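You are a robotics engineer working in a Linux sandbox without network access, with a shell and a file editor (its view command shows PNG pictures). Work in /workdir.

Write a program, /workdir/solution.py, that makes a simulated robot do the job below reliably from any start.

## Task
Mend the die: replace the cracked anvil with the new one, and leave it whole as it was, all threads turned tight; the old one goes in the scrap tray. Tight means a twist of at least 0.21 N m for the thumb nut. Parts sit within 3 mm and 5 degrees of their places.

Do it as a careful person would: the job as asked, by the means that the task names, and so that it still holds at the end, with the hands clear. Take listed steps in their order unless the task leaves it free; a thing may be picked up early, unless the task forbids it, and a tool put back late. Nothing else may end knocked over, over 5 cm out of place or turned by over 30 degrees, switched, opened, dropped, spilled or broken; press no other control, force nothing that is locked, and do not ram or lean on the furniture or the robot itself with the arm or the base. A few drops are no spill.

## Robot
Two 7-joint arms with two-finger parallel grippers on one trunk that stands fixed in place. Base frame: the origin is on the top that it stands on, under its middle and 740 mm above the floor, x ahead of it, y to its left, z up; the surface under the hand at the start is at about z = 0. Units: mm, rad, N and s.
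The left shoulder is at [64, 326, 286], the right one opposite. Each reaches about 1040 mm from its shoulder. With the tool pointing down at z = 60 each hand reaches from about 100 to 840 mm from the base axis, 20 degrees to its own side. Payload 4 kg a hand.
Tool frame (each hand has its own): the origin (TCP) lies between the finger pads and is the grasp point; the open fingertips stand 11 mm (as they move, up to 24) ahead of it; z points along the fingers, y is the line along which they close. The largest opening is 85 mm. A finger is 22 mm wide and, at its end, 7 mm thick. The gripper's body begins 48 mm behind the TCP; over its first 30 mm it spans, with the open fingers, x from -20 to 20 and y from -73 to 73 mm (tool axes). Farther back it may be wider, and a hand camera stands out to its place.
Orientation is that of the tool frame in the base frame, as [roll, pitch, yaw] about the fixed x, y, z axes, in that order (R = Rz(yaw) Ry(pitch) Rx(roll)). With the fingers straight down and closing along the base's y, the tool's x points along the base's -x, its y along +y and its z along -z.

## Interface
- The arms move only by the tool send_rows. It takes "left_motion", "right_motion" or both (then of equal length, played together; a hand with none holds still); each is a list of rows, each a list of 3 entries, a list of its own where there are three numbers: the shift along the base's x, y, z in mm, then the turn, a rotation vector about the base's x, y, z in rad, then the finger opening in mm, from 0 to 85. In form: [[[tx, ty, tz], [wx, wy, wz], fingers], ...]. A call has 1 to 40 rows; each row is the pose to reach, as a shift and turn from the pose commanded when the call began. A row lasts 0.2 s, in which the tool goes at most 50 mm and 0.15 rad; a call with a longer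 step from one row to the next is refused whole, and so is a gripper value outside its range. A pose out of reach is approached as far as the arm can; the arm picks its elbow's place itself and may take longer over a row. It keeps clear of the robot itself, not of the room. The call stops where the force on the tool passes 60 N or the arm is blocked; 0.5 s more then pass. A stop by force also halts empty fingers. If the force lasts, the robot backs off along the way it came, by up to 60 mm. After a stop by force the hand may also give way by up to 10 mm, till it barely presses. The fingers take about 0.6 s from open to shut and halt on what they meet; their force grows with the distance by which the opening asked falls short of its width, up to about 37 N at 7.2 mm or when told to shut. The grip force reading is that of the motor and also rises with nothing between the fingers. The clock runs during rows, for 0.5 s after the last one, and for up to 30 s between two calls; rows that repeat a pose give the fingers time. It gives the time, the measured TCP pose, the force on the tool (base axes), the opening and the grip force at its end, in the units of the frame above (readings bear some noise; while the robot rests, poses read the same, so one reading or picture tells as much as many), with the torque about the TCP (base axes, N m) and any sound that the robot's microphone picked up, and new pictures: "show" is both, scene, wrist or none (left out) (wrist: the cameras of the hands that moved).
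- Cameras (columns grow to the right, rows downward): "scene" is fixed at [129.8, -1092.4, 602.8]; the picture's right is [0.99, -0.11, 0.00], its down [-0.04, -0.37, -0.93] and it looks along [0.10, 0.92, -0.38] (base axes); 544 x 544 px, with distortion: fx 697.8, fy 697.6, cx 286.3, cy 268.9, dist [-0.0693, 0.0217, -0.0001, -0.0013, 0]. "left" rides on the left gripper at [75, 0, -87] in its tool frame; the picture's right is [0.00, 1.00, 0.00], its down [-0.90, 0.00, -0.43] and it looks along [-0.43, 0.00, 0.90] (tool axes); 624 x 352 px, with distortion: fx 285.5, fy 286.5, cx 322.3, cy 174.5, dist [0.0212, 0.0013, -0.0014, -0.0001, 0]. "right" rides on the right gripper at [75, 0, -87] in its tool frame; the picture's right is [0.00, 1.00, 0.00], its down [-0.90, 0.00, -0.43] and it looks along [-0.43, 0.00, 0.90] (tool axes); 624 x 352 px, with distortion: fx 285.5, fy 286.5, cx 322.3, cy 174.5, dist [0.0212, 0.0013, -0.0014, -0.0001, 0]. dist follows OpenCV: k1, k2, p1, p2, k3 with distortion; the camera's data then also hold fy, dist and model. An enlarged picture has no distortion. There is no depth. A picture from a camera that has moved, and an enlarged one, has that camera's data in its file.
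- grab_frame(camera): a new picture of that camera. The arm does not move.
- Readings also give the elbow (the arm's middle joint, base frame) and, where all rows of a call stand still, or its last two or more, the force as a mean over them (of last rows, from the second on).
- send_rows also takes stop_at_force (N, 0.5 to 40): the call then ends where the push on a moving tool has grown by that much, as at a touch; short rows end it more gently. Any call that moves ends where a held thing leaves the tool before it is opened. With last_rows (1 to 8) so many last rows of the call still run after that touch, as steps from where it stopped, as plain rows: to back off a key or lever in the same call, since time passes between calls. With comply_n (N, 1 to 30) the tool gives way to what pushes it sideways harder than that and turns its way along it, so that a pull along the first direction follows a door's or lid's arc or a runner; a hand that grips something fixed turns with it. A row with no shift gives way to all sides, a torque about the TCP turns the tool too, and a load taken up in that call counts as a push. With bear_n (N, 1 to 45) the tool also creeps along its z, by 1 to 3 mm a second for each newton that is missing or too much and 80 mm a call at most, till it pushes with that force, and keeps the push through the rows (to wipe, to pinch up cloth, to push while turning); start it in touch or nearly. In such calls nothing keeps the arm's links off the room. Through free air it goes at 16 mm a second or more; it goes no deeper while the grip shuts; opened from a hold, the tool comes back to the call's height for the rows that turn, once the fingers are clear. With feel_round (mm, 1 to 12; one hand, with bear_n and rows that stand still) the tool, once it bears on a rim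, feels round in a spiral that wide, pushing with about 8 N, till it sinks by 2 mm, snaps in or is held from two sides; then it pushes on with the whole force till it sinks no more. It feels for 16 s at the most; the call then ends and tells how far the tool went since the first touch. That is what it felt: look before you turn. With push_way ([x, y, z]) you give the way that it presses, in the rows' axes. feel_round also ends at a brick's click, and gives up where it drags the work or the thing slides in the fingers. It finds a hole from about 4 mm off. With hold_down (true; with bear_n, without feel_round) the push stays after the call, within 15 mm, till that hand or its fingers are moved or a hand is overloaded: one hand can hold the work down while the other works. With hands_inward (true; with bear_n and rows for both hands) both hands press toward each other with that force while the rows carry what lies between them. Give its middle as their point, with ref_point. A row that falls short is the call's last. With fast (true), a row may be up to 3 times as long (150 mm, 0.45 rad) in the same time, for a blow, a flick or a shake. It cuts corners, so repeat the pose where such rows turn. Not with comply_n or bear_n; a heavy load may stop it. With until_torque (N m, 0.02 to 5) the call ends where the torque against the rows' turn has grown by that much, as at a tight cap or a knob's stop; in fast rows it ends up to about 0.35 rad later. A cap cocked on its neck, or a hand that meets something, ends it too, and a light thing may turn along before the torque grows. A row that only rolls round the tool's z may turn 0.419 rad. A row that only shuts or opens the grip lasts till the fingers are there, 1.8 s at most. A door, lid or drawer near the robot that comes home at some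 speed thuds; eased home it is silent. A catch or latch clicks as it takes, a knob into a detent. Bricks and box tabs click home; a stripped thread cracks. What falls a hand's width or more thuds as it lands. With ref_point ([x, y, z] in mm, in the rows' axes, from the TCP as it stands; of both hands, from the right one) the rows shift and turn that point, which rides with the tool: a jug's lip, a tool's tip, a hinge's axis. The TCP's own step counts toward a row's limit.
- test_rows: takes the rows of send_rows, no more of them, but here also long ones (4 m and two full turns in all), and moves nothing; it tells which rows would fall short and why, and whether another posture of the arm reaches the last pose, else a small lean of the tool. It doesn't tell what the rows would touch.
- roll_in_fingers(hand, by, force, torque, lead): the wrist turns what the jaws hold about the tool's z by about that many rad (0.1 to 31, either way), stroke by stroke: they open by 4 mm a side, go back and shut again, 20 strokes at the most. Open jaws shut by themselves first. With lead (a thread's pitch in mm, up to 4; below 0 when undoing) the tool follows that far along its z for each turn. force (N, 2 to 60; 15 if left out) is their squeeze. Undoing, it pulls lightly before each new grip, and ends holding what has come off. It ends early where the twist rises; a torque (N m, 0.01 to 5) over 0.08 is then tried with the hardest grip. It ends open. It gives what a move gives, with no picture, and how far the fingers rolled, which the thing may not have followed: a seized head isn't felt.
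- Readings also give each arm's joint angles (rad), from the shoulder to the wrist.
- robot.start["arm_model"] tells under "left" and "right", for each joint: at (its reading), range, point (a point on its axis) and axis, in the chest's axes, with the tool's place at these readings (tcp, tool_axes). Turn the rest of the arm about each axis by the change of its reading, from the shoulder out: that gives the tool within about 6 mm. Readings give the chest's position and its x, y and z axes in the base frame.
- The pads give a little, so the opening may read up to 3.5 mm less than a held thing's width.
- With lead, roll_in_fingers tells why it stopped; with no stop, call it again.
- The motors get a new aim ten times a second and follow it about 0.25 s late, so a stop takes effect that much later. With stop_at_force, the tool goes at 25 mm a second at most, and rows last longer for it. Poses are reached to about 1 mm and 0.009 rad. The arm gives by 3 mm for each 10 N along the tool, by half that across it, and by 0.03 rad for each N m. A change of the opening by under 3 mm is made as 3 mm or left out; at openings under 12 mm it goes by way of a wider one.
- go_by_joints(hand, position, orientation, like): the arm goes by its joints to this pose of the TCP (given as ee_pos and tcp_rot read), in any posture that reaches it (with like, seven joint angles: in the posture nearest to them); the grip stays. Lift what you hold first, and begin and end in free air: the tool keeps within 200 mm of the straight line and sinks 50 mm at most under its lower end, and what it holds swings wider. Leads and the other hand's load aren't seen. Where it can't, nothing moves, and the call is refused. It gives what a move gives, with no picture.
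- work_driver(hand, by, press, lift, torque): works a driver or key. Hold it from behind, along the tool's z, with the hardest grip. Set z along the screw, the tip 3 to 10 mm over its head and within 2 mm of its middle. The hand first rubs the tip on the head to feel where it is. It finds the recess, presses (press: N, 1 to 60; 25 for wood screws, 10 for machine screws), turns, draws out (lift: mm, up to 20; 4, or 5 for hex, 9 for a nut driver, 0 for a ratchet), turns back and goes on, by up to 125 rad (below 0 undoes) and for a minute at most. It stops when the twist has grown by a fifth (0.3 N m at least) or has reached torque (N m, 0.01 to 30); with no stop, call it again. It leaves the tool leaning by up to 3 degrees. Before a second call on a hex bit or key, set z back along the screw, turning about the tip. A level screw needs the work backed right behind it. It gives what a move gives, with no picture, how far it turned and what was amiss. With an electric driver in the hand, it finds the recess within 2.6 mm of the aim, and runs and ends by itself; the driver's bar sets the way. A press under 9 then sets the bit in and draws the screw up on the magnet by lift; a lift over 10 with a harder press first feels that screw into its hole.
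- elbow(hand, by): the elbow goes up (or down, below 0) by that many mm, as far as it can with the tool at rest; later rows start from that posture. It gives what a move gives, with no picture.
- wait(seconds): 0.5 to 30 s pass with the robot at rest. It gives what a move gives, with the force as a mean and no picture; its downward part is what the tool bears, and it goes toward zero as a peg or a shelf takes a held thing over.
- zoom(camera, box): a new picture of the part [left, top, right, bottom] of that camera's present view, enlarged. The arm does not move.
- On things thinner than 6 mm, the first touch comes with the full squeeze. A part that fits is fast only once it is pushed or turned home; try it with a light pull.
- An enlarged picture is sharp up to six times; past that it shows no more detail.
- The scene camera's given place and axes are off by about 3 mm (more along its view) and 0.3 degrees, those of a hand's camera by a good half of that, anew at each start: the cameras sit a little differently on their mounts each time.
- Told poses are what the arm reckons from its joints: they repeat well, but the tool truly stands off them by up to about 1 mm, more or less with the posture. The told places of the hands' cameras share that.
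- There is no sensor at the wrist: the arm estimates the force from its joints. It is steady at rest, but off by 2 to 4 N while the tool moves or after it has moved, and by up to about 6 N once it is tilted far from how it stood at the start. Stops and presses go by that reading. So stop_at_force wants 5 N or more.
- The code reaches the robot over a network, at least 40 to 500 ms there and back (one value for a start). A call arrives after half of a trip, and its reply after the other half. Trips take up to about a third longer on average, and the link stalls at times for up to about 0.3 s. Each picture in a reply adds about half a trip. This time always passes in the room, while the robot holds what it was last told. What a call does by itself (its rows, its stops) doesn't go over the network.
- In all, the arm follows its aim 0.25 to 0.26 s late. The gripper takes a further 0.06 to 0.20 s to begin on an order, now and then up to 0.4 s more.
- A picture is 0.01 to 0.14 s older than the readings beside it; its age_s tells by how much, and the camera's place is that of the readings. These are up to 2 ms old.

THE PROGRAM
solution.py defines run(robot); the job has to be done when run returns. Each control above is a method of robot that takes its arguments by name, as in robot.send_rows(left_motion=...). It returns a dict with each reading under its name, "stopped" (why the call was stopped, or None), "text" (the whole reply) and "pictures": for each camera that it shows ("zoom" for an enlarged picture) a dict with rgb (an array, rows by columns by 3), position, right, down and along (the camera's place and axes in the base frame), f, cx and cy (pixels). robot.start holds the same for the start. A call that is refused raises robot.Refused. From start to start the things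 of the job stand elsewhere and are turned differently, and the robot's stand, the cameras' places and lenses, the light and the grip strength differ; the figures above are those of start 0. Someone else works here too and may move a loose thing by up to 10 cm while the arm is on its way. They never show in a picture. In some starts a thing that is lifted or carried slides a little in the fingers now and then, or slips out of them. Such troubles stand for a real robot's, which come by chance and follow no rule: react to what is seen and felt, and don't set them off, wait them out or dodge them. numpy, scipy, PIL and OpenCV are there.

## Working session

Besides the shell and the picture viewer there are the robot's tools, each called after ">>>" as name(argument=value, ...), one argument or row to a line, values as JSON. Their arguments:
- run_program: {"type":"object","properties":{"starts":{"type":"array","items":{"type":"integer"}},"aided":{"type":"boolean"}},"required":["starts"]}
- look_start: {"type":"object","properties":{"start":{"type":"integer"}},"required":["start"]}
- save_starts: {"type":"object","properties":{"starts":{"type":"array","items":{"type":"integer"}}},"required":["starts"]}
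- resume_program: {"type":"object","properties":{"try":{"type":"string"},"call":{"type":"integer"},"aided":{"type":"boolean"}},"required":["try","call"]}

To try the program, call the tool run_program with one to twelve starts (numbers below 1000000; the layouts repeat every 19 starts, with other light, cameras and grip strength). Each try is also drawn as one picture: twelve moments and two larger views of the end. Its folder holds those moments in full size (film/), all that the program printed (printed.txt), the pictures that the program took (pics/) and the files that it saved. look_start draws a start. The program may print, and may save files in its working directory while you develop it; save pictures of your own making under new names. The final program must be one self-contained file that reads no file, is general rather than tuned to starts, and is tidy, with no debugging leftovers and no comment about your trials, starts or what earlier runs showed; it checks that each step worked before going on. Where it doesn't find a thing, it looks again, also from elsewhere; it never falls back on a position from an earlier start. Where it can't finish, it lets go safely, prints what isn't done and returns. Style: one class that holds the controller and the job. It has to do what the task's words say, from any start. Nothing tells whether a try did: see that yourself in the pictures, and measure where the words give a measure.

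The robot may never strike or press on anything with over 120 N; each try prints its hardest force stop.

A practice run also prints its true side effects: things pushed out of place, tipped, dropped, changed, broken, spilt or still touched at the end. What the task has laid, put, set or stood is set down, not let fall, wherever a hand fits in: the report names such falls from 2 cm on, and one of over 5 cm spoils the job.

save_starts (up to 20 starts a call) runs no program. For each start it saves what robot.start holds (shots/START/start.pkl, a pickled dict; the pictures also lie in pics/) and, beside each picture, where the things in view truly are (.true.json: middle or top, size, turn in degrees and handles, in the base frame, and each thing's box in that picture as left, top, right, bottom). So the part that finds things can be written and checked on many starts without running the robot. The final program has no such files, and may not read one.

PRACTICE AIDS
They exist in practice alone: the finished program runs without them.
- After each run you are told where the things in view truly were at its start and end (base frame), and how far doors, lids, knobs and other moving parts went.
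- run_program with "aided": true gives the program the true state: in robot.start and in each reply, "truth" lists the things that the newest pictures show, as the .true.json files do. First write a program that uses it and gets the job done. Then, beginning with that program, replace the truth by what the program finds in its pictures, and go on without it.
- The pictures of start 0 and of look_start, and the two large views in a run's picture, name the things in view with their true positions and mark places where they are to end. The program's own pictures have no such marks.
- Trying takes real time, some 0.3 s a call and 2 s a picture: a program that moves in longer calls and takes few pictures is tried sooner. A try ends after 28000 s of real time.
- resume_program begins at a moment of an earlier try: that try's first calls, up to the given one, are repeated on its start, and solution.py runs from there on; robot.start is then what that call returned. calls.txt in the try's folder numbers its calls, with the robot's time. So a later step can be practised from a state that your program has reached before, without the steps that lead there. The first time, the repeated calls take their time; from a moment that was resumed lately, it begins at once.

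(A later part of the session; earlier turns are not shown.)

```bash
cd /workdir && cat src/a_geom.py src/b_vision.py
```

```text
"""Mend the lead-forming die: swap the cracked anvil for the new one and rebuild the die.

Lengths are in mm, angles in rad, forces in N.  A pose is a 4 x 4 matrix in the base frame;
a part's own frame lies in the middle of its underside, with x along its long side.
"""
import contextlib
import itertools
from functools import lru_cache
from types import SimpleNamespace

import cv2
import numpy as np
from scipy.ndimage import maximum_filter1d
from scipy.optimize import minimize
from scipy.spatial import ConvexHull
from scipy.spatial.distance import cdist
from scipy.spatial.transform import Rotation

PI = np.pi
UP = np.array([0.0, 0.0, 1.0])


# ---------------------------------------------------------------- poses

def wrap(angle):
    return (angle + PI) % (2 * PI) - PI


def pose_at(x=0.0, y=0.0, z=0.0, yaw=0.0, pitch=0.0, roll=0.0):
    pose = np.eye(4)
    pose[:3, :3] = Rotation.from_euler("xyz", [roll, pitch, yaw]).as_matrix()
    pose[:3, 3] = x, y, z
    return pose


def yaw_of(pose):
    return np.arctan2(pose[1, 0], pose[0, 0])


def pitch_of(pose):
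    return -np.arcsin(np.clip(pose[2, 0], -1, 1))


def tilt_of(pose):
    return np.arccos(np.clip(pose[2, 2], -1, 1))


def shifted(pose, offset):
    pose = pose.copy()
    pose[:3, 3] += offset
    return pose


def nudged(pose, step, axes=np.eye(3)):
    """The pose shifted by step[:3] and turned about its own origin by step[3:], in these axes."""
    pose = shifted(pose, axes @ step[:3])
    pose[:3, :3] = Rotation.from_rotvec(axes @ step[3:]).as_matrix() @ pose[:3, :3]
    return pose


def apply(pose, points):
    return np.asarray(points, float) @ pose[:3, :3].T + pose[:3, 3]


def apart(a, b):
    """Level distance between two poses."""
    return float(np.linalg.norm(a[:2, 3] - b[:2, 3]))


# ---------------------------------------------------------------- shapes

def rect(half_x, half_y, x=0.0, y=0.0):
    return np.array([[1, 1], [-1, 1], [-1, -1], [1, -1]]) * [half_x, half_y] + [x, y]


def ring(radius, x=0.0, y=0.0, corners=32):
    angles = np.arange(corners) * 2 * PI / corners
    return np.c_[x + radius * np.cos(angles), y + radius * np.sin(angles)]


def level(outline, z):
    return np.c_[outline, np.full(len(outline), z)]


def prism(outline, bottom, top):
    return np.r_[level(outline, bottom), level(outline, top)]


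def skin(corners, step):
    """Points about a step apart all over the convex hull of the corners."""
    points = []
    for a, b, c in corners[ConvexHull(corners).simplices]:
        n = int(max(np.linalg.norm(b - a), np.linalg.norm(c - a), np.linalg.norm(c - b)) / step) + 1
        i, j = np.tril_indices(n + 1)
        points.append(a + np.outer(i - j, b - a) / n + np.outer(j, c - a) / n)
    points = np.concatenate(points)
    return points[np.unique(np.round(points * 2 / step), axis=0, return_index=True)[1]]


def trace(rim):
    """Points along a closed rim or a single edge, and the direction at each."""
    points, ways = [], []
    for a, b in zip(rim, rim[1:] if len(rim) == 2 else np.roll(rim, -1, axis=0)):
        length = np.linalg.norm(b - a)
        n = int(length ** 0.65) if len(rim) <= 4 else 1
        points.append(a + np.outer((np.arange(n) + 0.5) / n, b - a))
        ways.append(np.tile((b - a) / length, (n, 1)))
    return np.concatenate(points), np.concatenate(ways)


def shape(solids, rims=(), colour=None):
    """A rigid thing as convex solids, with the sharp rims that show on it."""
    points, ways = map(np.concatenate, zip(*map(trace, rims))) if rims else (None, None)
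    corners = np.concatenate(solids)
    return SimpleNamespace(
        solids=solids, planes=[ConvexHull(solid).equations for solid in solids], colour=colour,
        cloud=np.concatenate([skin(solid, 4.0) for solid in solids]), corners=corners,
        middle=(corners.min(0) + corners.max(0)) / 2, height=corners[:, 2].max(),
        rim_points=points, rim_ways=ways, round=False)


def fingertips(gap):
    """How far the fingertips stand ahead of the TCP at this opening."""
    return np.sqrt(57.15 ** 2 - (gap / 2 - 6.2) ** 2) - 33.15


def holds_of(form, jaws, depths, asides=(0, -7, 7)):
    """The ways to grip a shape, each with the tool's pose in the shape's frame.

    jaws are (width, frame, cost) triples: the fingers close along the frame's y from any direction.
    Their tips reach past its origin by one of the depths and pass it by one of the asides.
    """
    holds = []
    for (width, frame, cost), swing in itertools.product(jaws, np.arange(-17, 19) * PI / 18):
        approaches = [frame @ pose_at(pitch=swing, roll=PI) @ pose_at(yaw=flip) for flip in (0, PI)]
        for approach, depth, aside in itertools.product(approaches, depths, asides):
            tool = shifted(approach, approach[:3, :3] @ [aside, 0, depth - fingertips(width)])
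            x, y, z = ((form.cloud[::7] - tool[:3, 3]) @ tool[:3, :3]).T
            at_fingers = (abs(x) < 14) & (abs(y) > width / 2 + 2) & (z < fingertips(width) + 3)
            if not np.any(at_fingers | (z < -44) & (abs(x) < 26) | (z < -66)):
                square = tool[2, 2] < -0.999 and np.hypot(*tool[:2, 3]) < 1
                holds.append(SimpleNamespace(tool=tool, width=width, square=square,
                                             cost=cost + 0.15 * (depths[0] - depth) + 0.05 * abs(aside)))
    return holds


def round_jaws(width, waist, height):
    """The jaws for a round part: across it from six sides, or over its top and bottom."""
    return ([(width, pose_at(z=waist, yaw=k * PI / 6), 0) for k in range(6)]
            + [(height, pose_at(z=height / 2, roll=PI / 2), 1.2)])


def plate_jaws(waist, thickness, stations):
    """The jaws for a plate: across it, at its middle or this far to either side, or over a long edge."""
    return ([(50, pose_at(x, z=waist), abs(x) / 12) for x in (0, *stations, *np.negative(stations))]
            + [(thickness, pose_at(x, y, waist, roll=PI / 2), 4) for x, y in rect(37, 15)])


def part_shape(solids, rims, colour, grip, lies, rests, is_round=False, reversible=False):
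    """The shape of a part that is handled.

    lies are the (pitch, roll) pairs in which it may be found after a fall, and rests the tilts
    at which it may be put on the bench while it is turned upright again; from the small ones it settles.
    """
    form = shape(solids, rims, colour)
    form.round, form.reversible, form.rests = is_round, reversible, (0, *rests)
    form.attitudes = [pose_at(pitch=pitch, roll=roll) for pitch, roll in ((0, 0), *lies)]
    form.holds = holds_of(form, **grip)
    return form


def anvil_shape(colour):
    base = prism(rect(23, 17), 0, 18)
    return part_shape(
        [base, np.r_[prism(rect(15, 11), 18, 25.5), level(rect(13.5, 9.5), 27)]],
        [base[:4], base[4:], *(base[k::4] for k in range(4)), level(rect(15, 11), 25.5), level(rect(13.5, 9.5), 27)],
        colour, dict(jaws=[(34, pose_at(z=9), 0), (46, pose_at(z=9, yaw=PI / 2), 0.6),
                           (27, pose_at(z=13.5, roll=PI / 2), 1.2)], depths=(5, 2, -1, -3)),
        lies=((PI / 2, 0), (0, PI / 2), (PI, 0)), rests=(PI / 2, PI))


PILLARS = (-62.0, 62.0)
STUD_TOP = 101.0
POCKET_RIM = 24.0
TRAY_FLOOR = 4.0
THREAD_PITCH = 1.25
THREAD_LENGTH = 7.5
NUT_WIDTH = 29.5

SHOE = shape(
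    [prism(rect(90, 48), 0, POCKET_RIM)]
    + [prism(ring(6, x, corners=12), POCKET_RIM, 80) for x in PILLARS]
    + [prism(ring(4, x, corners=12), 80, STUD_TOP) for x in PILLARS],
    [level(rect(90, 48), POCKET_RIM), level(rect(23.65, 17.65), POCKET_RIM)]
    + [level(ring(3, x, corners=16), STUD_TOP) for x in PILLARS], "steel")
NEW_ANVIL = anvil_shape("steel")
OLD_ANVIL = anvil_shape("brown")
STRIPPER = part_shape(
    [prism(rect(78, 25), 0, 6)],
    [level(rect(78, 25), 6), level(rect(16.2, 12.2), 6)] + [level(ring(6.7, x), 6) for x in PILLARS],
    "yellow", dict(jaws=plate_jaws(3, 6, (25, 45, 62)), depths=(8, 2.3, 0.5), asides=(0,)),
    lies=((0.3, 0), (0, 0.5), (0, 1.1)), rests=(0.75,), reversible=True)
SPRING = part_shape(
    [prism(ring(11, corners=16), 0, 32)], [level(ring(10.6), 32), level(ring(6.8), 32), level(ring(11), 0)],
    "blue", dict(jaws=round_jaws(22, 16, 32), depths=(4, 1, -2)),
    lies=((PI / 2, 0),), rests=(PI / 2,), is_round=True, reversible=True)
PUNCH = part_shape(
    [prism(rect(78, 25), 16, 30), prism(rect(19, 15), 0, 16)],
    [level(outline, z) for outline in (rect(78, 25), *(ring(6.7, x) for x in PILLARS)) for z in (16, 30)],
    "red", dict(jaws=plate_jaws(23, 14, (18, 36)), depths=(10, 5, 1, -2), asides=(0,)),
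    lies=((0.25, 0), (0, 1.0), (0, PI / 2), (PI / 2, 0), (PI, 0)), rests=(0.53, PI / 2, PI))
NUT = part_shape(
    [prism(ring(15, corners=16), 4, 16), prism(ring(10.4, corners=16), 0, 4)],
    [level(ring(14.55), 16), level(ring(4.3), 16), level(ring(14.55), 4), level(ring(10.35), 0), level(ring(4.3), 0)],
    "black", dict(jaws=round_jaws(NUT_WIDTH, 10, 16), depths=(6.8, 3.5, 1)),
    lies=((PI / 2, 0), (PI, 0)), rests=(PI / 2, PI), is_round=True)
TRAY = shape(
    [prism(rect(62, 52), 0, TRAY_FLOOR)]
    + [prism(rect(1.5, 53, x=x), 0, 28) for x in (-63.5, 63.5)]
    + [prism(rect(63, 1.5, y=y), 0, 28) for y in (-53.5, 53.5)], colour="red")
LEAFLET = shape(
    [np.r_[level(rect(210, 2, y=-95), 0), level(rect(210, 2, y=46), 265)],
     prism(rect(210, 96), 0, 3),
     np.r_[level(rect(130, 95), 0), level(rect(130, 2, y=10), 205)]], colour="paper")

SHOULDERS = {"left": np.array([60.0, 330.0, 286.0]), "right": np.array([60.0, -330.0, 286.0])}
SIDES = {"left": -1, "right": 1}
CAMERA_IN_TOOL = pose_at(75, 0, -87, 0, -0.445) @ pose_at(yaw=PI / 2)
UPPER_ARM, FOREARM, WRIST_TO_TCP = 420.8, 314.4, 309.5
ROBOT_BODY = shape(
    [prism(ring(44, corners=12), 0, 105), prism(rect(90, 28, x=-25), 95, 130),
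     np.r_[level(ring(18, corners=8), 120), level(ring(18, x=-150, corners=8), 620)]]
    + [prism(ring(50, *at[:2], corners=12), 0, 340) for at in SHOULDERS.values()])


@lru_cache(maxsize=None)
def hand_shape(gap):
    """The fingers (first four solids), the gripper's body and what rides on it, in the tool frame."""
    tip, pad = fingertips(gap), gap / 2
    solids = []
    for side in (-1, 1):
        def slab(half_x, inner, outer, z):
            return level(rect(half_x, (outer - inner) / 2, y=side * (outer + inner) / 2), z)
        solids += [np.r_[slab(11, pad, pad + 7, tip), slab(11, pad, pad + 12, tip - 38)],
                   np.r_[slab(13, pad + 2, pad + 14, tip - 36), slab(19, pad + 1, pad + 27, tip - 53),
                         slab(20, 8, max(pad + 31, 62), -78)]]
    solids += [prism(rect(20, 40), -78, -48), prism(ring(46, corners=12), -WRIST_TO_TCP - 45, -78),
               prism(rect(28, 22, x=64), -108, -72), prism(rect(12, 25, x=-50), -112, -68),
               prism(rect(30, 48, x=55), -175, -135)]
    steps = [5.0, 8.0] * 2 + [12.0] * 5
    return SimpleNamespace(solids=solids, corners=np.concatenate(solids),
                           cloud=np.concatenate([skin(solid, step) for solid, step in zip(solids, steps)]))


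def standing(form, attitude):
    """The attitude, shifted so that the shape stands on z = 0 with its middle over the origin."""
    return shifted(attitude, -np.r_[apply(attitude, form.middle)[:2], apply(attitude, form.corners)[:, 2].min()])


def distinct(form, entries):
    """Of entries that begin with a score and a pose, the best for each different lie of the shape, best first."""
    kept = []
    for entry in sorted(entries, key=lambda entry: -entry[0]):
        corners = apply(entry[1], form.corners)
        if all(cdist(corners, apply(other[1], form.corners)).min(1).max() > 3.5 for other in kept):
            kept.append(entry)
    return kept


def tidied(form, pose):
    """The same lie of a shape, told as near to upright as its symmetry allows and snapped to the bench."""
    middle = apply(pose, form.middle)
    if form.reversible and pose[2, 2] < 0:
        pose = pose @ pose_at(roll=PI)
    if tilt_of(pose) < 0.05:
        turn = pose_at(yaw=yaw_of(pose))
    elif form.round:
        turn = pose_at(yaw=np.arctan2(pose[1, 2], pose[0, 2]), pitch=tilt_of(pose))
    else:
        turn = shifted(pose, -pose[:3, 3])
    pose = pose_at(*middle) @ turn @ pose_at(*-form.middle)
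    lowest = apply(pose, form.corners)[:, 2].min()
    return shifted(pose, -lowest * UP) if lowest < 2.5 else pose


# ---------------------------------------------------------------- pictures

NEAREST_SEEN = 20.0
SQUARE = np.ones((3, 3), np.uint8)


def as_view(picture):
    camera = np.eye(4)
    camera[:3] = np.array([picture[key] for key in ("right", "down", "along", "position")]).T
    return SimpleNamespace(rgb=picture["rgb"], camera=camera, f=picture["f"],
                           centre=np.array([picture["cx"], picture["cy"]]))


def project(view, points, camera=None):
    camera = view.camera if camera is None else camera
    seen = (points - camera[:3, 3]) @ camera[:3, :3]
    return view.centre + view.f * seen[..., :2] / np.maximum(seen[..., 2:], 1.0)


def unproject(view, pixel, z):
    ray = view.camera[:3, :3] @ np.r_[(np.asarray(pixel) - view.centre) / view.f, 1.0]
    return view.camera[:3, 3] + ray * (z - view.camera[2, 3]) / min(ray[2], -1e-3)


def pixels_per_mm(view, point):
    return view.f / max((point - view.camera[:3, 3]) @ view.camera[:3, 2], 30.0)


def sample(image, places, outside=0):
    """The image's values nearest to these (column, row) places."""
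    col, row = np.moveaxis(np.rint(places).astype(int), -1, 0)
    height, width = image.shape[:2]
    values = image[row.clip(0, height - 1), col.clip(0, width - 1)]
    values[(col < 0) | (col >= width) | (row < 0) | (row >= height)] = outside
    return values


def disc(radius):
    return cv2.getStructuringElement(cv2.MORPH_ELLIPSE, (2 * int(radius) + 1,) * 2)


def grown(mask, by):
    return cv2.dilate(mask.astype(np.uint8), disc(by)) > 0


def opened(mask):
    return cv2.morphologyEx(mask.astype(np.uint8), cv2.MORPH_OPEN, SQUARE) > 0


def hull_of(mask):
    hull = np.zeros(mask.shape, np.uint8)
    if mask.any():
        cv2.fillConvexPoly(hull, cv2.convexHull(cv2.findNonZero(mask.view(np.uint8))), 1)
    return hull > 0


def silhouette(view, solids, pose):
    mask = np.zeros(view.rgb.shape[:2], np.uint8)
    for solid in solids:
        corners = apply(pose, solid)
        depth = (corners - view.camera[:3, 3]) @ view.camera[:3, 2] - NEAREST_SEEN
        if depth.min() < 0:
            front, back = np.nonzero(np.outer(depth >= 0, depth < 0))
            cuts = (depth[front] / (depth[front] - depth[back]))[:, None]
            corners = np.r_[corners[depth >= 0], corners[front] + cuts * (corners[back] - corners[front])]
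        if len(corners):
            cv2.fillConvexPoly(mask, cv2.convexHull(np.int32(project(view, corners) * 8)), 1, shift=3)
    return mask.view(bool)


def colour_masks(rgb):
    """Sorts the pixels by hue, and the greys by their brightness against the green bench."""
    red, green, blue = np.moveaxis(cv2.GaussianBlur(rgb.astype(np.float32), (0, 0), 0.8) + 2, -1, 0)
    bench = (red < 0.87 * green) & (blue < 0.9 * green)
    shade = np.maximum(red, green) / (np.median(green[bench]) if bench.any() else 100.0)
    grey = ~bench & (red < 1.3 * green) & (blue < 1.12 * green)
    return {"bench": bench, "floor": ~hull_of(opened(bench)), "paper": ~bench, "shade": shade,
            "red": (red > 2.3 * green) & (shade > 0.6),
            "yellow": (red > 1.15 * green) & (red < 1.9 * green) & (blue < 0.4 * green) & (shade > 0.8),
            "brown": (red > 1.25 * green) & (red < 2.4 * green) & (shade < 1.4),
            "blue": (blue > 1.12 * green) & (blue > 1.3 * red),
            "black": grey & (shade < 0.72) | bench & (shade < 0.36), "steel": grey & (shade >= 0.72)}


def climb(score, start, steps):
    """Searches for the highest score, varying the values by about these steps."""
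    best, scale = np.array(start, float), np.eye(len(start))[np.flatnonzero(steps)] * steps
    simplex = np.r_[np.eye(len(scale)), np.zeros((1, len(scale)))]
    for size in (1.0, -0.5):
        best += minimize(lambda move: -score(best + move @ scale), simplex[-1], method="Nelder-Mead",
                         options=dict(initial_simplex=size * simplex, xatol=0.06, fatol=np.inf)).x @ scale
    return best


def silhouette_fit(views, evidence, form, pose):
    """From 0 to 1, how well a shape in this pose fills a patch of its colour, no more and no less."""
    hits, misses, shown = 0, 1, 0.0
    for view, weights in zip(views, evidence):
        inside = silhouette(view, form.solids, pose)
        around = grown(inside, min(25, 2 + 0.2 * np.sqrt(inside.sum()))) & ~inside
        counted = weights[inside & (weights != 0)]
        hits += np.count_nonzero(counted == 1)
        misses += np.sum(1 - counted) / 2 + np.count_nonzero(weights[around] == 1)
        whole = cv2.contourArea(cv2.convexHull(np.float32(project(view, apply(pose, form.corners)))))
        shown += len(counted) / max(whole, 1.0)
    return hits / (hits + misses) * min(1.0, shown / (0.3 * min(len(views), 4)))


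def match_silhouette(views, evidence, form, attitudes, heights, relief):
    """Poses in which the shape covers blobs of its colour, as (fit, pose) pairs.

    It is tried standing in each attitude at the first height, and at the others where the relief
    could bear it; with several attitudes it may also end askew.
    """
    stride = np.ptp(form.corners, axis=0).max() / 8

    def placed(at, attitude):
        return nudged(pose_at(*at[:4]), np.r_[0, 0, 0, at[4:], 0]) @ attitude @ pose_at(*-form.middle)

    def gain(at, attitude):
        pose = placed(at, attitude)
        return sum(weights[silhouette(view, form.solids, pose)].sum() for view, weights in zip(views, evidence))

    def refined(at, attitude, steps):
        at = climb(lambda trial: gain(trial, attitude), at, steps)
        return gain(at, attitude), at, attitude

    def covers(pose, view, pixel):
        return sample(silhouette(view, [form.corners], pose), pixel[None])[0]

    found = []
    for view, weights in zip(views, evidence):
        _, _, stats, middles = cv2.connectedComponentsWithStats(opened(weights == 1).view(np.uint8))
        for area, middle in zip(stats[1:, cv2.CC_STAT_AREA], middles[1:]):
            expected = silhouette(view, form.solids, pose_at(*unproject(view, middle, heights[0]))).sum()
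            if not 0.12 * expected < area < 4 * expected or any(
                    fit > 0.6 and covers(pose, view, middle) for fit, pose in found):
                continue
            trials = []
            for attitude, height in itertools.product(attitudes, heights):
                place = unproject(view, middle, height + apply(standing(form, attitude), form.middle)[2])
                if height == heights[0] or sample(relief, cells(place + level(ring(8), 0))).max() > height - 3:
                    start = max((np.r_[place, yaw, 0, 0] for yaw in np.arange(12) * PI / 6),
                                key=lambda at: gain(at, attitude))
                    trials += [refined(start + (0, 0, 0, turn, 0, 0), attitude, [stride, stride, 0, 0.2, 0, 0])
                               for turn in np.arange(4) * PI / 2 if gain(start, attitude) > 0]
            if len(attitudes) > 1:
                best = distinct(form, [(trial[0], placed(*trial[1:]), trial) for trial in trials])
                trials += [refined(*trial[1:], [stride / 2] * 3 + [0.15] * 3) for _, _, trial in best[:5]]
            poses = [pose for pose in (placed(*trial[1:]) for trial in trials) if covers(pose, view, middle)]
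            found += [(silhouette_fit(views, evidence, form, pose), pose) for pose in poses]
    return found


def punch_shows(view, pose, hidden):
    """How many more pixels show bare steel than not, where the punch of a plate in this pose would be seen."""
    plate, punch = (silhouette(view, [solid], pose) for solid in PUNCH.solids)
    facing = apply(np.linalg.inv(pose), view.camera[:3, 3])[2] < PUNCH.solids[0][:, 2].min()
    steel = (view.fine[..., 0] < 1.8 * view.fine[..., 1]) & ~view.colours["bench"]
    return np.sum(np.where(steel, 1, -1)[punch & ~view.covered & np.where(plate, facing, ~hidden)])


def blocked(points, eye, form, pose):
    """Which points a shape in this pose hides from the eye."""
    inverse = np.linalg.inv(pose)
    start, end = apply(inverse, points), apply(inverse, eye)
    hidden = np.zeros(len(points), bool)
    for planes in form.planes:
        near = start @ planes[:, :3].T + planes[:, 3] + 0.05
        far = planes[:, :3] @ end + planes[:, 3] + 0.05
        cross = near / np.where(near == far, 1e-9, near - far)
        enter = np.where(near > 0, np.where(far > 0, 2.0, cross), 0.0).max(1)
        leave = np.where(far > 0, cross, 1.0).min(1)
        hidden |= enter < leave
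    return hidden


def edge_offsets(view, pixels, normals, reach):
    """Along each normal, the offset of the likeliest edge within reach, and whether there is one."""
    steps = np.arange(-reach - 2, reach + 2.01, 0.5)
    along = normals[:, ::-1] * [-1, 1]
    profile = np.mean([
        cv2.remap(view.fine, np.float32((pixels + k * along)[:, None] + steps[:, None] * normals[:, None]),
                  None, cv2.INTER_LINEAR, borderMode=cv2.BORDER_REPLICATE) for k in (-1.5, 0, 1.5)], axis=0)
    slope = np.linalg.norm(profile[:, 4:] - profile[:, :-4], axis=2) / 2
    steps = steps[3:-3]
    before, here, after = slope[:, :-2], slope[:, 1:-1], slope[:, 2:]
    peak = (here >= before) & (here >= after) & (here > 3.0)
    merit = np.sqrt(here) * np.exp(-(steps / reach) ** 2) * peak
    best = np.arange(len(pixels)), merit.argmax(1)
    curve = np.minimum(before[best] - 2 * here[best] + after[best], -1e-6)
    return steps[best[1]] + (0.25 * (before[best] - after[best]) / curve).clip(-0.25, 0.25), peak[best]


def match_edges(views, rims, frame, spread, start):
    """Fits a rigid body's rims to the edges in the views.

    rims holds, for each view, the points and directions that show in it.  The twelve unknowns are
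    the body's shift and turn in the given frame, then the camera's in its own axes; spread gives
    the likely size of each, or 0 to fix it.  Returns them and the share of points on an edge.
    """
    def image(view, points, state):
        motion = nudged(frame, state[:6], frame[:3, :3]) @ np.linalg.inv(frame)
        return project(view, apply(motion, points), nudged(view.camera, state[6:], view.camera[:3, :3]))

    state, free = np.array(start, float), np.flatnonzero(spread)
    prior = 1 / np.asarray(spread, float)[free] ** 2
    scale = pixels_per_mm(views[0], frame[:3, 3])
    for reach in np.geomspace(max(4.0, 3.0 * scale), 2.5, 5):
        slopes, offsets = [], []
        for view, (points, ways) in zip(views, rims):
            pixels = image(view, points, state)
            normals = (image(view, points + 0.1 * ways, state) - pixels)[:, ::-1] * [-1, 1]
            normals /= np.linalg.norm(normals, axis=1, keepdims=True)
            offset, found = edge_offsets(view, pixels, normals, reach)
            moves = [image(view, points, state + 1e-4 * np.eye(12)[k]) - pixels for k in free]
            slopes.append((np.array(moves) * normals).sum(2).T[found] / 1e-4)
            offsets.append(offset[found])
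        slopes, offsets = np.concatenate(slopes), np.concatenate(offsets)
        change = np.zeros(len(free))
        for _ in range(8):
            weights = 0.5 / (1 + ((offsets - slopes @ change) / (reach / 4)) ** 2)
            change = np.linalg.solve((slopes.T * weights) @ slopes + np.diag(prior),
                                     (slopes.T * weights) @ offsets - prior * state[free])
        state[free] += change
    on_edge = np.abs(offsets - slopes @ change) < max(1.0, 0.2 * scale)
    return state, on_edge.sum() / sum(len(points) for points, _ in rims)
```

```bash
cd /workdir && cat src/c_arm.py && sed -n 1,400p src/d_class.py
```

```text
# ---------------------------------------------------------------- arms and the map of the bench

TWIST_LIMIT = 2.8
STROKE_LIMIT = 2.6
LEAN_LIMIT = 0.92
CELL = 2.0
MAP_CORNER = np.array([-400.0, -1000.0])
MAP_PLACES = np.stack(np.meshgrid(np.arange(900), np.arange(1000)), axis=-1) * CELL + MAP_CORNER


def cells(points):
    return (points[..., :2] - MAP_CORNER) / CELL


def inset(mask):
    """How far each place of the map lies inside the mask."""
    return cv2.distanceTransform(cv2.medianBlur(mask.view(np.uint8), 5), cv2.DIST_L2, 5) * CELL


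def on_map(view, mask, height):
    """Which places of the map, at this height, lie in the masked part of the view."""
    eye = view.camera[:3, 3]
    near = np.hypot(*(MAP_PLACES - eye[:2]).T).T < 2.2 * (eye[2] - height)
    near[near] = sample(mask, project(view, level(MAP_PLACES[near], height)))
    return near


def polar(hand, tool):
    """A tool pose as seen from the shoulder: bearing, distance, twist from the bearing, pitch and roll."""
    x, y = tool[:2, 3] - SHOULDERS[hand][:2]
    bearing = np.arctan2(y, x)
    roll = np.arctan2(-tool[2, 1], -tool[2, 2])
    return np.array([bearing, np.hypot(x, y), wrap(yaw_of(tool) - bearing), pitch_of(tool), roll])


def from_polar(hand, bearing, distance, twist, pitch=0.0, roll=0.0):
    x, y = SHOULDERS[hand][:2] + distance * np.array([np.cos(bearing), np.sin(bearing)])
    return pose_at(x, y, 0, bearing + twist, pitch, PI + roll)


def lean_of(tool):
    return PI - tilt_of(tool)


def effort(hand, tool, rise=0.0):
    """How awkward a tool pose, and that much over it, is for the arm; infinite where it is out of reach."""
    span = tool[:3, 3] - WRIST_TO_TCP * tool[:3, 2] - SHOULDERS[hand]
    stretch = np.linalg.norm(span)
    bearing, _, twist, _, _ = polar(hand, tool)
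    if not 262 < stretch < 726 or abs(twist) > TWIST_LIMIT or abs(bearing) > 2.6:
        return np.inf
    at_wrist = np.arccos((FOREARM ** 2 + stretch ** 2 - UPPER_ARM ** 2) / (2 * FOREARM * stretch))
    slope = np.arcsin(span[2] / stretch) - at_wrist
    forearm = np.r_[np.cos(slope) * span[:2] / np.linalg.norm(span[:2]), np.sin(slope)]
    if forearm @ tool[:3, 2] < np.cos(2.0):
        return np.inf
    cost = (max(0, stretch - 620) + max(0, 340 - stretch)) / 50 + 5 * lean_of(tool) + 0.1 * abs(twist)
    return max(cost, effort(hand, shifted(tool, rise * UP))) if rise else cost


def off_upright(form, pose):
    """By how much a shape in this pose has to be turned to stand right."""
    return min(tilt_of(pose), PI - tilt_of(pose)) if form.reversible else tilt_of(pose)


def resting(form, grip, width):
    """The attitude nearest to upright in which a shape that is held thus can be stood on the bench."""
    tool = np.linalg.inv(grip)
    axis = np.cross(UP, tool[:3, 2])
    for tilt in form.rests:
        turn = tilt * axis / max(np.linalg.norm(axis), 1e-9)
        attitude = standing(form, nudged(np.eye(4), np.r_[0, 0, 0, turn]))
        lowest = min(apply(attitude @ tool, hand_shape(gap).corners)[:, 2].min() for gap in (width, width + 10))
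        settles = 0 < tilt < 1
        if lean_of(attitude @ tool) < LEAN_LIMIT + 0.15 * settles and lowest > 0 and not (settles and width > 20):
            return attitude
    return None


def taut(heights):
    """The heights of a string pulled tight over these."""
    held = []
    for k, height in enumerate(heights):
        while len(held) > 1 and ((heights[held[-1]] - heights[held[-2]]) * (k - held[-2])
                                 <= (height - heights[held[-2]]) * (held[-1] - held[-2])):
            held.pop()
        held.append(k)
    return np.interp(range(len(heights)), held, heights[held])


def between(a, b):
    """The shift and turn, in base axes, that lead from one pose to another."""
    return np.r_[b[:3, 3] - a[:3, 3], Rotation.from_matrix(b[:3, :3] @ a[:3, :3].T).as_rotvec()]


def as_rows(start, poses, opening):
    """Rows for the robot that lead through the poses, with the turn carried on past half a circle."""
    rows, last = [], np.zeros(3)
    for pose in poses:
        step = between(start, pose)
        turn = step[3:]
        other_way = turn * (1 - 2 * PI / max(np.linalg.norm(turn), 1e-9))
        last = min(turn, other_way, key=lambda way: np.linalg.norm(way - last)) if last @ last > 4 else turn
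        rows.append([step[:3].tolist(), last.tolist(), float(opening)])
    return rows


# ---------------------------------------------------------------- the job

TIGHTENING_TORQUE = 0.45
CHECKING_TORQUE = 0.38
SEAT_TOLERANCE = 3.5
GOOD_MATCH = 0.5
SURE_MATCH = 0.55
ATTEMPTS = 15


def thing(name, form, seat=None):
    """Something on the bench; seat is where it belongs in the frame of the die's shoe.

    pose is None while it is lost, and doubtful while it has not been seen from close by.
    undisturbed marks the parts that still sit on the die as they were found, and fell those that
    came to rest by slipping from the fingers.  false_leads are places where it only seemed to be.
    """
    return SimpleNamespace(name=name, shape=form, seat=seat, pose=None, last_pose=pose_at(400), false_leads=[],
                           doubtful=False, fell=False, on_die=False, undisturbed=False)


class DieMender:
    """Drives the arms, keeps track of the things on the bench and does the job."""

    def __init__(self, robot):
        self.robot = robot
        self.reading = robot.start
        self.lenses = robot.start["pictures"]
        self.hand = "right"
        self.aims = {hand: self.tool(hand) for hand in SIDES}
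        self.openings = dict.fromkeys(SIDES, 85)
        self.mount_errors = {}
        self.held = self.grip = self.width = None
        self.dice = np.random.default_rng(0)
        self.free = np.zeros(MAP_PLACES.shape[:2], bool)
        self.foreign = np.zeros(MAP_PLACES.shape[:2], bool)
        self.clutter = np.zeros(MAP_PLACES.shape[:2], np.float32)

        self.body = thing("robot", ROBOT_BODY)
        self.body.pose = np.eye(4)
        self.shoe = thing("die", SHOE, np.eye(4))
        self.tray = thing("scrap tray", TRAY)
        self.leaflet = thing("leaflet", LEAFLET)
        self.old_anvil = thing("cracked anvil", OLD_ANVIL, pose_at(z=16))
        self.new_anvil = thing("new anvil", NEW_ANVIL, pose_at(z=16))
        self.stripper = thing("stripper plate", STRIPPER, pose_at(z=34))
        self.punch = thing("punch plate", PUNCH, pose_at(z=56))
        self.springs = [thing(f"spring {k}", SPRING, pose_at(x, z=40)) for k, x in enumerate(PILLARS, 1)]
        self.nuts = [thing(f"thumb nut {k}", NUT, pose_at(x, z=86)) for k, x in enumerate(PILLARS, 1)]
        self.stack = [self.stripper, *self.springs, self.punch, *self.nuts]
        for part in (self.old_anvil, *self.stack):
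            part.on_die = part.undisturbed = True
        self.things = [self.body, self.tray, self.shoe, self.leaflet, self.old_anvil, self.new_anvil, *self.stack]

    # ------------------------------------------------------------ controller

    @property
    def aim(self):
        """The pose last commanded to the working hand."""
        return self.aims[self.hand]

    @property
    def gap(self):
        return self.reading[f"{self.hand}_finger_gap"]

    def tool(self, hand=None):
        """The measured pose of a hand."""
        hand = hand or self.hand
        return pose_at(*self.reading[f"{hand}_ee_pos"], *self.reading[f"{hand}_tcp_rot"][::-1])

    def command(self, control, ends_at=None, **arguments):
        """Runs a control of the robot and returns why it stopped early, if it did."""
        self.reading = getattr(self.robot, control)(**arguments)
        stopped = self.reading["stopped"]
        self.aims[self.hand] = self.tool() if stopped or ends_at is None else ends_at
        if self.held:
            self.held.pose = self.tool() @ self.grip
            if self.gap < self.width - 4.5:
                part, self.held = self.held, None
                part.fell = True
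                self.lose(part)
                raise RuntimeError(f"the {part.name} slipped out of the fingers")
        return stopped

    def send(self, rows, ends_at, **options):
        return self.command("send_rows", ends_at, **{f"{self.hand}_motion": rows}, **options)

    def follow(self, waypoints, pace=35.0, **options):
        """Moves through the waypoints by at most pace mm a row; returns why it stopped, if it did."""
        poses = [self.aim]
        for waypoint in waypoints:
            start, step = poses[-1], between(poses[-1], waypoint)
            count = int(max(np.linalg.norm(step[:3]) / pace, np.linalg.norm(step[3:]) / 0.125)) + 1
            poses += [nudged(start, step * k / count) for k in range(1, count + 1)]
        for first in range(1, len(poses), 40):
            batch = poses[first:first + 40]
            stopped = self.send(as_rows(self.aim, batch, self.openings[self.hand]), batch[-1], **options)
            if stopped:
                return stopped
        return None

    def probe(self, goal, limit, pace=5.0):
        """Goes straight to the goal unless the push grows by limit first; tells if it did."""
        start, step = self.aim, between(self.aim, goal)
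        stopped = self.follow([goal], pace, stop_at_force=limit)
        if stopped and "row's line" in self.reading["text"]:
            share = between(start, self.tool())[:3] @ step[:3] / max(step[:3] @ step[:3], 1.0)
            self.aims[self.hand] = nudged(start, step * share)
        return bool(stopped)

    def slide(self, height, limit, pace=5.0):
        """Probes straight up or down by this much."""
        return self.probe(shifted(self.aim, height * UP), limit, pace)

    def set_fingers(self, opening):
        self.openings[self.hand] = min(opening, 85)
        self.follow([self.aim])

    def twist(self):
        """The tool's twist from the arm's bearing, on the side of the circle where the wrist is wound."""
        joint = SIDES[self.hand] * self.reading[f"{self.hand}_joint angles"][6]
        twist = polar(self.hand, self.aim)[2]
        return twist if abs(twist) < TWIST_LIMIT else joint + wrap(twist - joint)

    def roll_to(self, twist, lead=0.0):
        """Rolls the upright tool to this twist, following a thread of this pitch."""
        angle = twist - self.twist()
        step = np.r_[lead * angle / (2 * PI) * UP, -angle * self.aim[:3, 2]]
        count = int(abs(angle) / 0.4) + 1
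        rows = [[(step[:3] * k / count).tolist(), (step[3:] * k / count).tolist(), self.openings[self.hand]]
                for k in range(1, count + 1)]
        stopped = self.send(rows, nudged(self.aim, step))
        if stopped:
            raise RuntimeError(f"the wrist was stopped: {stopped}")

    # ------------------------------------------------------------ getting about

    def placed_things(self, ignore=()):
        return [item for item in self.things
                if item.pose is not None and item is not self.held and all(item is not other for other in ignore)]

    def die_things(self):
        return [self.shoe] + [item for item in self.things if item.on_die]

    def relief(self, margin, ignore=(), clutter=True):
        """Map of how high things stand, each widened by the margin."""
        heights = self.clutter * clutter
        for item in self.placed_things(ignore):
            points = apply(item.pose, item.shape.cloud)
            col, row = np.rint(cells(points)).astype(int).clip(0, np.array(heights.shape[::-1]) - 1).T
            np.maximum.at(heights, (row, col), points[:, 2].astype(np.float32))
        return cv2.dilate(cv2.morphologyEx(heights, cv2.MORPH_CLOSE, SQUARE), disc(round(margin / CELL)))

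    def safe_relief(self, margin):
        """The relief that the hand keeps over on its way."""
        return np.maximum(self.relief(margin) + 10, 38)

    def hand_cloud(self, opening=None):
        """Points all over the working hand and what it holds, in the tool frame."""
        cloud = hand_shape(round(self.gap if opening is None else opening)).cloud
        return np.r_[cloud, apply(self.grip, self.held.shape.cloud)] if self.held else cloud

    @staticmethod
    def headroom(pose, cloud, relief):
        points = apply(pose, cloud)
        return np.min(points[:, 2] - sample(relief, cells(points)))

    def route(self, goal, bulge, cloud, relief):
        """Poses that swing round the shoulder to the goal, lifted over what stands in the way."""
        start, end = polar(self.hand, self.aim), polar(self.hand, goal)
        start[2] = self.twist()
        change = end - start
        count = int(max((apart(self.aim, goal) + 2 * abs(bulge)) / 22,
                        np.linalg.norm([change[0] + change[2], *change[3:]]) / 0.11)) + 1
        track = np.linspace(start, end, count + 1)
        track[:, 1] += bulge * np.sin(np.linspace(0, PI, count + 1))
        poses = [from_polar(self.hand, *point) for point in track]
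        lowest = maximum_filter1d([-self.headroom(pose, cloud, relief) for pose in poses], 3)
        lowest[[0, -1]] = np.maximum(lowest[[0, -1]], [self.aim[2, 3], goal[2, 3]])
        return [shifted(pose, height * UP) for pose, height in zip(poses, taut(lowest))]

    def clear_route(self, goal, opening, margin):
        """The lowest route to the goal that the arm can follow, or None."""
        cloud = np.r_[self.hand_cloud(), self.hand_cloud(None if self.held else opening)]
        relief = self.safe_relief(margin)
        routes = []
        for bulge in (0, -60, 60, -130, 130, -220, 220) if apart(self.aim, goal) > 60 else (0,):
            poses = self.route(goal, bulge, cloud, relief)
            if all(effort(self.hand, pose) < np.inf for pose in poses[2:] + poses[-1:]):
                routes.append((max(pose[2, 3] for pose in poses) + abs(bulge) / 2, poses))
        for _, poses in sorted(routes, key=lambda entry: entry[0]):
            rows = as_rows(self.aim, poses[1:-1:max(3, len(poses) // 12)] + poses[-1:], opening)
            if "fall short" not in self.robot.test_rows(**{f"{self.hand}_motion": rows})["text"]:
                return poses
        return None

    def travel(self, goal, opening=85):
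        """Goes through free air to the goal, or as low over it as is clear; tells if there was a way."""
        opening = 0 if self.held else opening
        poses = self.clear_route(goal, opening, 12)
        if poses is None and self.headroom(self.aim, self.hand_cloud(85), self.safe_relief(12)) < -60:
            opening = min(opening, self.openings[self.hand])
            poses = self.clear_route(goal, opening, 2)
        if poses is None:
            return False
        if opening > self.gap + 3 and self.headroom(self.aim, self.hand_cloud(opening), self.relief(4)) < 0:
            self.follow(poses[:2])
            poses = poses[1:]
        self.openings[self.hand] = opening
        for stretch in (poses + poses[-1:], poses[-1:]):
            stopped = self.follow(stretch)
            if stopped:
                raise RuntimeError(f"the arm was stopped on its way: {stopped}")
            if not self.retrim():
                break
        return True

    def retrim(self):
        """Brings the aim in line with the hand at rest in free air; tells if they were far apart."""
        drift = between(self.aim, self.tool())
        far = np.linalg.norm(drift[:3]) > 2.2 or np.linalg.norm(drift[3:]) > 0.015
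        self.aims[self.hand] = nudged(self.aim, drift * (1 if far else 0.3))
        return far

    def go_over(self, goal, height, opening=85):
        if goal is None or not self.travel(shifted(goal, height * UP), opening):
            raise RuntimeError("no clear way for the arm")

    def withdraw(self):
        """Takes the working hand up and out to its own side."""
        for distance in (390, 330, 450):
            if self.travel(shifted(from_polar(self.hand, -0.5 * SIDES[self.hand], distance, 0), 440 * UP)):
                return
        raise RuntimeError("no clear way for the arm")

    def use(self, hand):
        """Makes this the working hand, with the other one out of its way."""
        if hand != self.hand:
            self.withdraw()
            self.hand = hand
        if hand not in self.mount_errors and self.shoe.pose is not None:
            self.calibrate()

    def nearest_hand(self, *places):
        """The hand that works most easily over these places."""
        def strain(hand):
            distances = [np.linalg.norm(place[:2] - SHOULDERS[hand][:2]) for place in places]
            return np.maximum(0, np.abs(np.subtract(distances, 470)) - 130).sum() + 15 * (hand != self.hand)
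        return min(SIDES, key=strain)

    # ------------------------------------------------------------ looking

    def look(self, item=None):
        """A picture from the working hand, enlarged on the item if one is given."""
        lens = as_view(self.lenses[self.hand])
        frame = np.array(lens.rgb.shape[1::-1])
        low, high = np.zeros(2), frame
        if item:
            pixels = project(lens, apply(item.pose, item.shape.corners), self.tool() @ CAMERA_IN_TOOL)
            low, high = (pixels.min(0) - 30).clip(0, frame), (pixels.max(0) + 30).clip(0, frame)
            size = frame * np.clip(max((high - low) / frame), 0.33, 1.0)
            low = ((low + high - size) / 2).clip(0, frame - size)
            high = low + size
        box = [int(value) for value in (*low, *high)]
        view = as_view(self.robot.zoom(camera=self.hand, box=box)["pictures"]["zoom"])
        view.camera = nudged(view.camera, self.mount_errors.get(self.hand, np.zeros(6)), view.camera[:3, :3])
        view.fine = view.rgb.astype(np.float32)
        view.colours = colour_masks(view.rgb)
        view.colours["floor"] &= item is None
        border = 1.8 * pixels_per_mm(view, self.tool()[:3, 3])
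        view.fingers = grown(silhouette(view, hand_shape(round(self.gap)).solids[:4], self.tool()), border)
        view.covered = view.fingers.copy()
        if self.held:
            view.covered |= grown(silhouette(view, self.held.shape.solids, self.held.pose), 2 * border)
        return view

    def peer(self, point, distance, twist, pitch=0.0):
        """Points the camera at a place from about this distance, twist and pitch; tells if it could."""
        bearing = polar(self.hand, pose_at(*point, roll=PI))[0]
        cloud, relief = self.hand_cloud(85), self.safe_relief(12)
        options = []
        for turn, tip, farther, ahead in itertools.product(
                (0, -0.4, 0.4, -0.9, 0.9, -1.6, 1.6), (0, -0.25, 0.25, -0.55, 0.55), (0, -25, 50), (0, -40, 40)):
            target = apply(CAMERA_IN_TOOL, [0, ahead, distance + farther])
            tool = pose_at(*point, bearing + twist + turn, pitch + tip, PI) @ pose_at(*-target)
            cost = effort(self.hand, tool) / 4 + abs(turn) + 4 * abs(tip) + abs(farther) / 40 + abs(ahead) / 60
            if cost < np.inf:
                options.append((cost, tool))
        options.sort(key=lambda option: option[0])
        clear = (tool for _, tool in options if self.headroom(tool, cloud, relief) > -15)
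        return any(self.travel(tool) for tool in itertools.islice(clear, 8))

    def look_around(self, point, distance, item=None):
        """Pictures of a place from all sides that the arm can get to."""
        twists = np.array([2.3, 0.8, -0.8, -2.3]) * (1 if self.twist() > 0 else -1)
        views = [self.look(item) for twist in twists if self.peer(point, distance, twist)]
        if not views:
            raise RuntimeError("no way to get a look")
        return views

    def hidden_in(self, view, ignore=()):
        """The pixels that show the hand or known things."""
        known = np.zeros_like(view.covered)
        for item in self.placed_things(ignore):
            known |= silhouette(view, item.shape.solids, item.pose)
        return view.covered | grown(known, 3)

    def evidence(self, view, item):
        """How each pixel speaks for showing this thing: from 1 for its colour to -1 for the bench."""
        shade, own = view.colours["shade"], view.colours[item.shape.colour]
        weights = np.where(view.colours["bench"], np.where(shade < 0.6, -0.4, -1.0), 0.3)
        blind = view.covered | view.colours["floor"]
        for other in self.placed_things([item]):
            known = grown(silhouette(view, other.shape.solids, other.pose), 3)
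            weights[known] = -0.3
            if other is self.shoe and item is self.new_anvil and known.any() and not self.stripper.on_die:
                blind |= known & (shade < 1.25 * np.median(shade[known]))
            elif other is self.body or other is self.leaflet or other.shape.colour == item.shape.colour:
                blind |= known
        return np.where(blind, 0, np.where(own, 1, weights)).astype(np.float32)

    def is_guided(self, part, pose):
        """Whether a part in this pose is on its seat, or over it on the pillars or in the pocket."""
        offset = np.linalg.inv(self.shoe.pose @ part.seat) @ pose
        return bool(apart(offset, np.eye(4)) < 2.5 and tilt_of(offset) < 0.08
                    and (part.shape.round or abs(np.sin(yaw_of(offset))) < 0.06)
                    and -2.5 < offset[2, 3] < self.guided_length(part) - 2)

    def implausibility(self, part, pose, relief):
        """How far, up to 8 mm, a part in this pose would float in the air or be buried in the relief."""
        if self.shoe.pose is not None and self.is_guided(part, pose):
            return 0
        floating = self.headroom(pose, part.shape.cloud, relief)
        buried = -self.headroom(pose, part.shape.cloud, cv2.erode(relief, disc(4))) - 8
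        return np.clip(max(floating, buried, -apply(pose, part.shape.corners)[:, 2].min()), 0, 8)

    def candidates(self, item, views, attitudes=(np.eye(4),), heights=(0,)):
        """(score, pose) pairs, best first, for where a thing may be in the views."""
        evidence = [self.evidence(view, item) for view in views]
        relief, found = self.relief(2, [item]), []
        for fit, pose in match_silhouette(views, evidence, item.shape, attitudes, heights, relief):
            if item is not self.leaflet and pose[:3, 0] @ item.last_pose[:3, 0] < 0:
                pose = pose @ pose_at(yaw=PI)
            middle = apply(pose, [item.shape.middle])
            fit -= 0.2 * sample(self.foreign, cells(middle))[0]
            fit -= any(np.linalg.norm(middle - lead) < 45 for lead in item.false_leads)
            if len(attitudes) > 1 and fit > 0.45:
                fit -= 0.015 * self.implausibility(item, pose, relief)
            if fit > 0.45:
                found.append((fit - apart(pose, item.last_pose) / 2500, pose))
        return distinct(item.shape, found)

    def fallen_candidates(self, part, views):
        """The candidates for a part that may lie any way up, on the bench or on the die."""
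        heights = {0, TRAY_FLOOR, POCKET_RIM} | {round(item.seat[2, 3] + item.shape.height)
                                                 for item in self.die_things()[1:] if item is not part}
        return self.candidates(part, views, part.shape.attitudes, sorted(heights))

    def spot(self, item, views):
        """Places a lost thing roughly where the views show it; tells if they do."""
        if item is self.shoe:
            return self.spot_die(views)
        found = self.candidates(item, views) if item.seat is None else self.fallen_candidates(item, views)
        if found:
            item.pose, item.doubtful = found[0][1], item.seat is not None
        return bool(found)

    def spot_die(self, views):
        """Places the die and what sits on it by its topmost plate; tells if the views show it."""
        marker = next((plate for plate in (self.punch, self.stripper) if plate.on_die), self.shoe)
        for _, pose in self.candidates(marker, views, heights=marker.seat[2, 3:])[:1]:
            self.shoe.pose = pose @ np.linalg.inv(marker.seat)
            for part in self.die_things()[1:]:
                part.pose = shifted(self.shoe.pose @ part.seat, max(0, part.last_pose[2, 3] - part.seat[2, 3]) * UP)
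        return self.shoe.pose is not None

    def match(self, views, items, spread, axes=np.eye(3)):
        """Fits the items, as one body, to the edges: the share that matches, their motion and the camera's.

        spread is the likely error along and about the axes, and may go on with that of the camera.
        """
        points = np.concatenate([apply(item.pose, item.shape.rim_points) for item in items])
        ways = np.concatenate([item.shape.rim_ways @ item.pose[:3, :3].T for item in items])
        frame = pose_at(*points.mean(0))
        frame[:3, :3] = axes
        spread = np.pad(np.array(spread, float), (0, 12 - len(spread)))

        def motion(state):
            return nudged(frame, state[:6], axes) @ np.linalg.inv(frame)

        def attempt(state):
            moved, seen, rims = apply(motion(state), points), [], []
            for view in views:
                mask = view.fingers if items[0] is self.held else view.covered
                shows = ~sample(np.pad(mask[4:-4, 4:-4], 4, constant_values=True), project(view, moved), True)
                for item in self.placed_things(items):
                    shows &= ~blocked(moved, view.camera[:3, 3], item.shape, item.pose)
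                for item in items:
```

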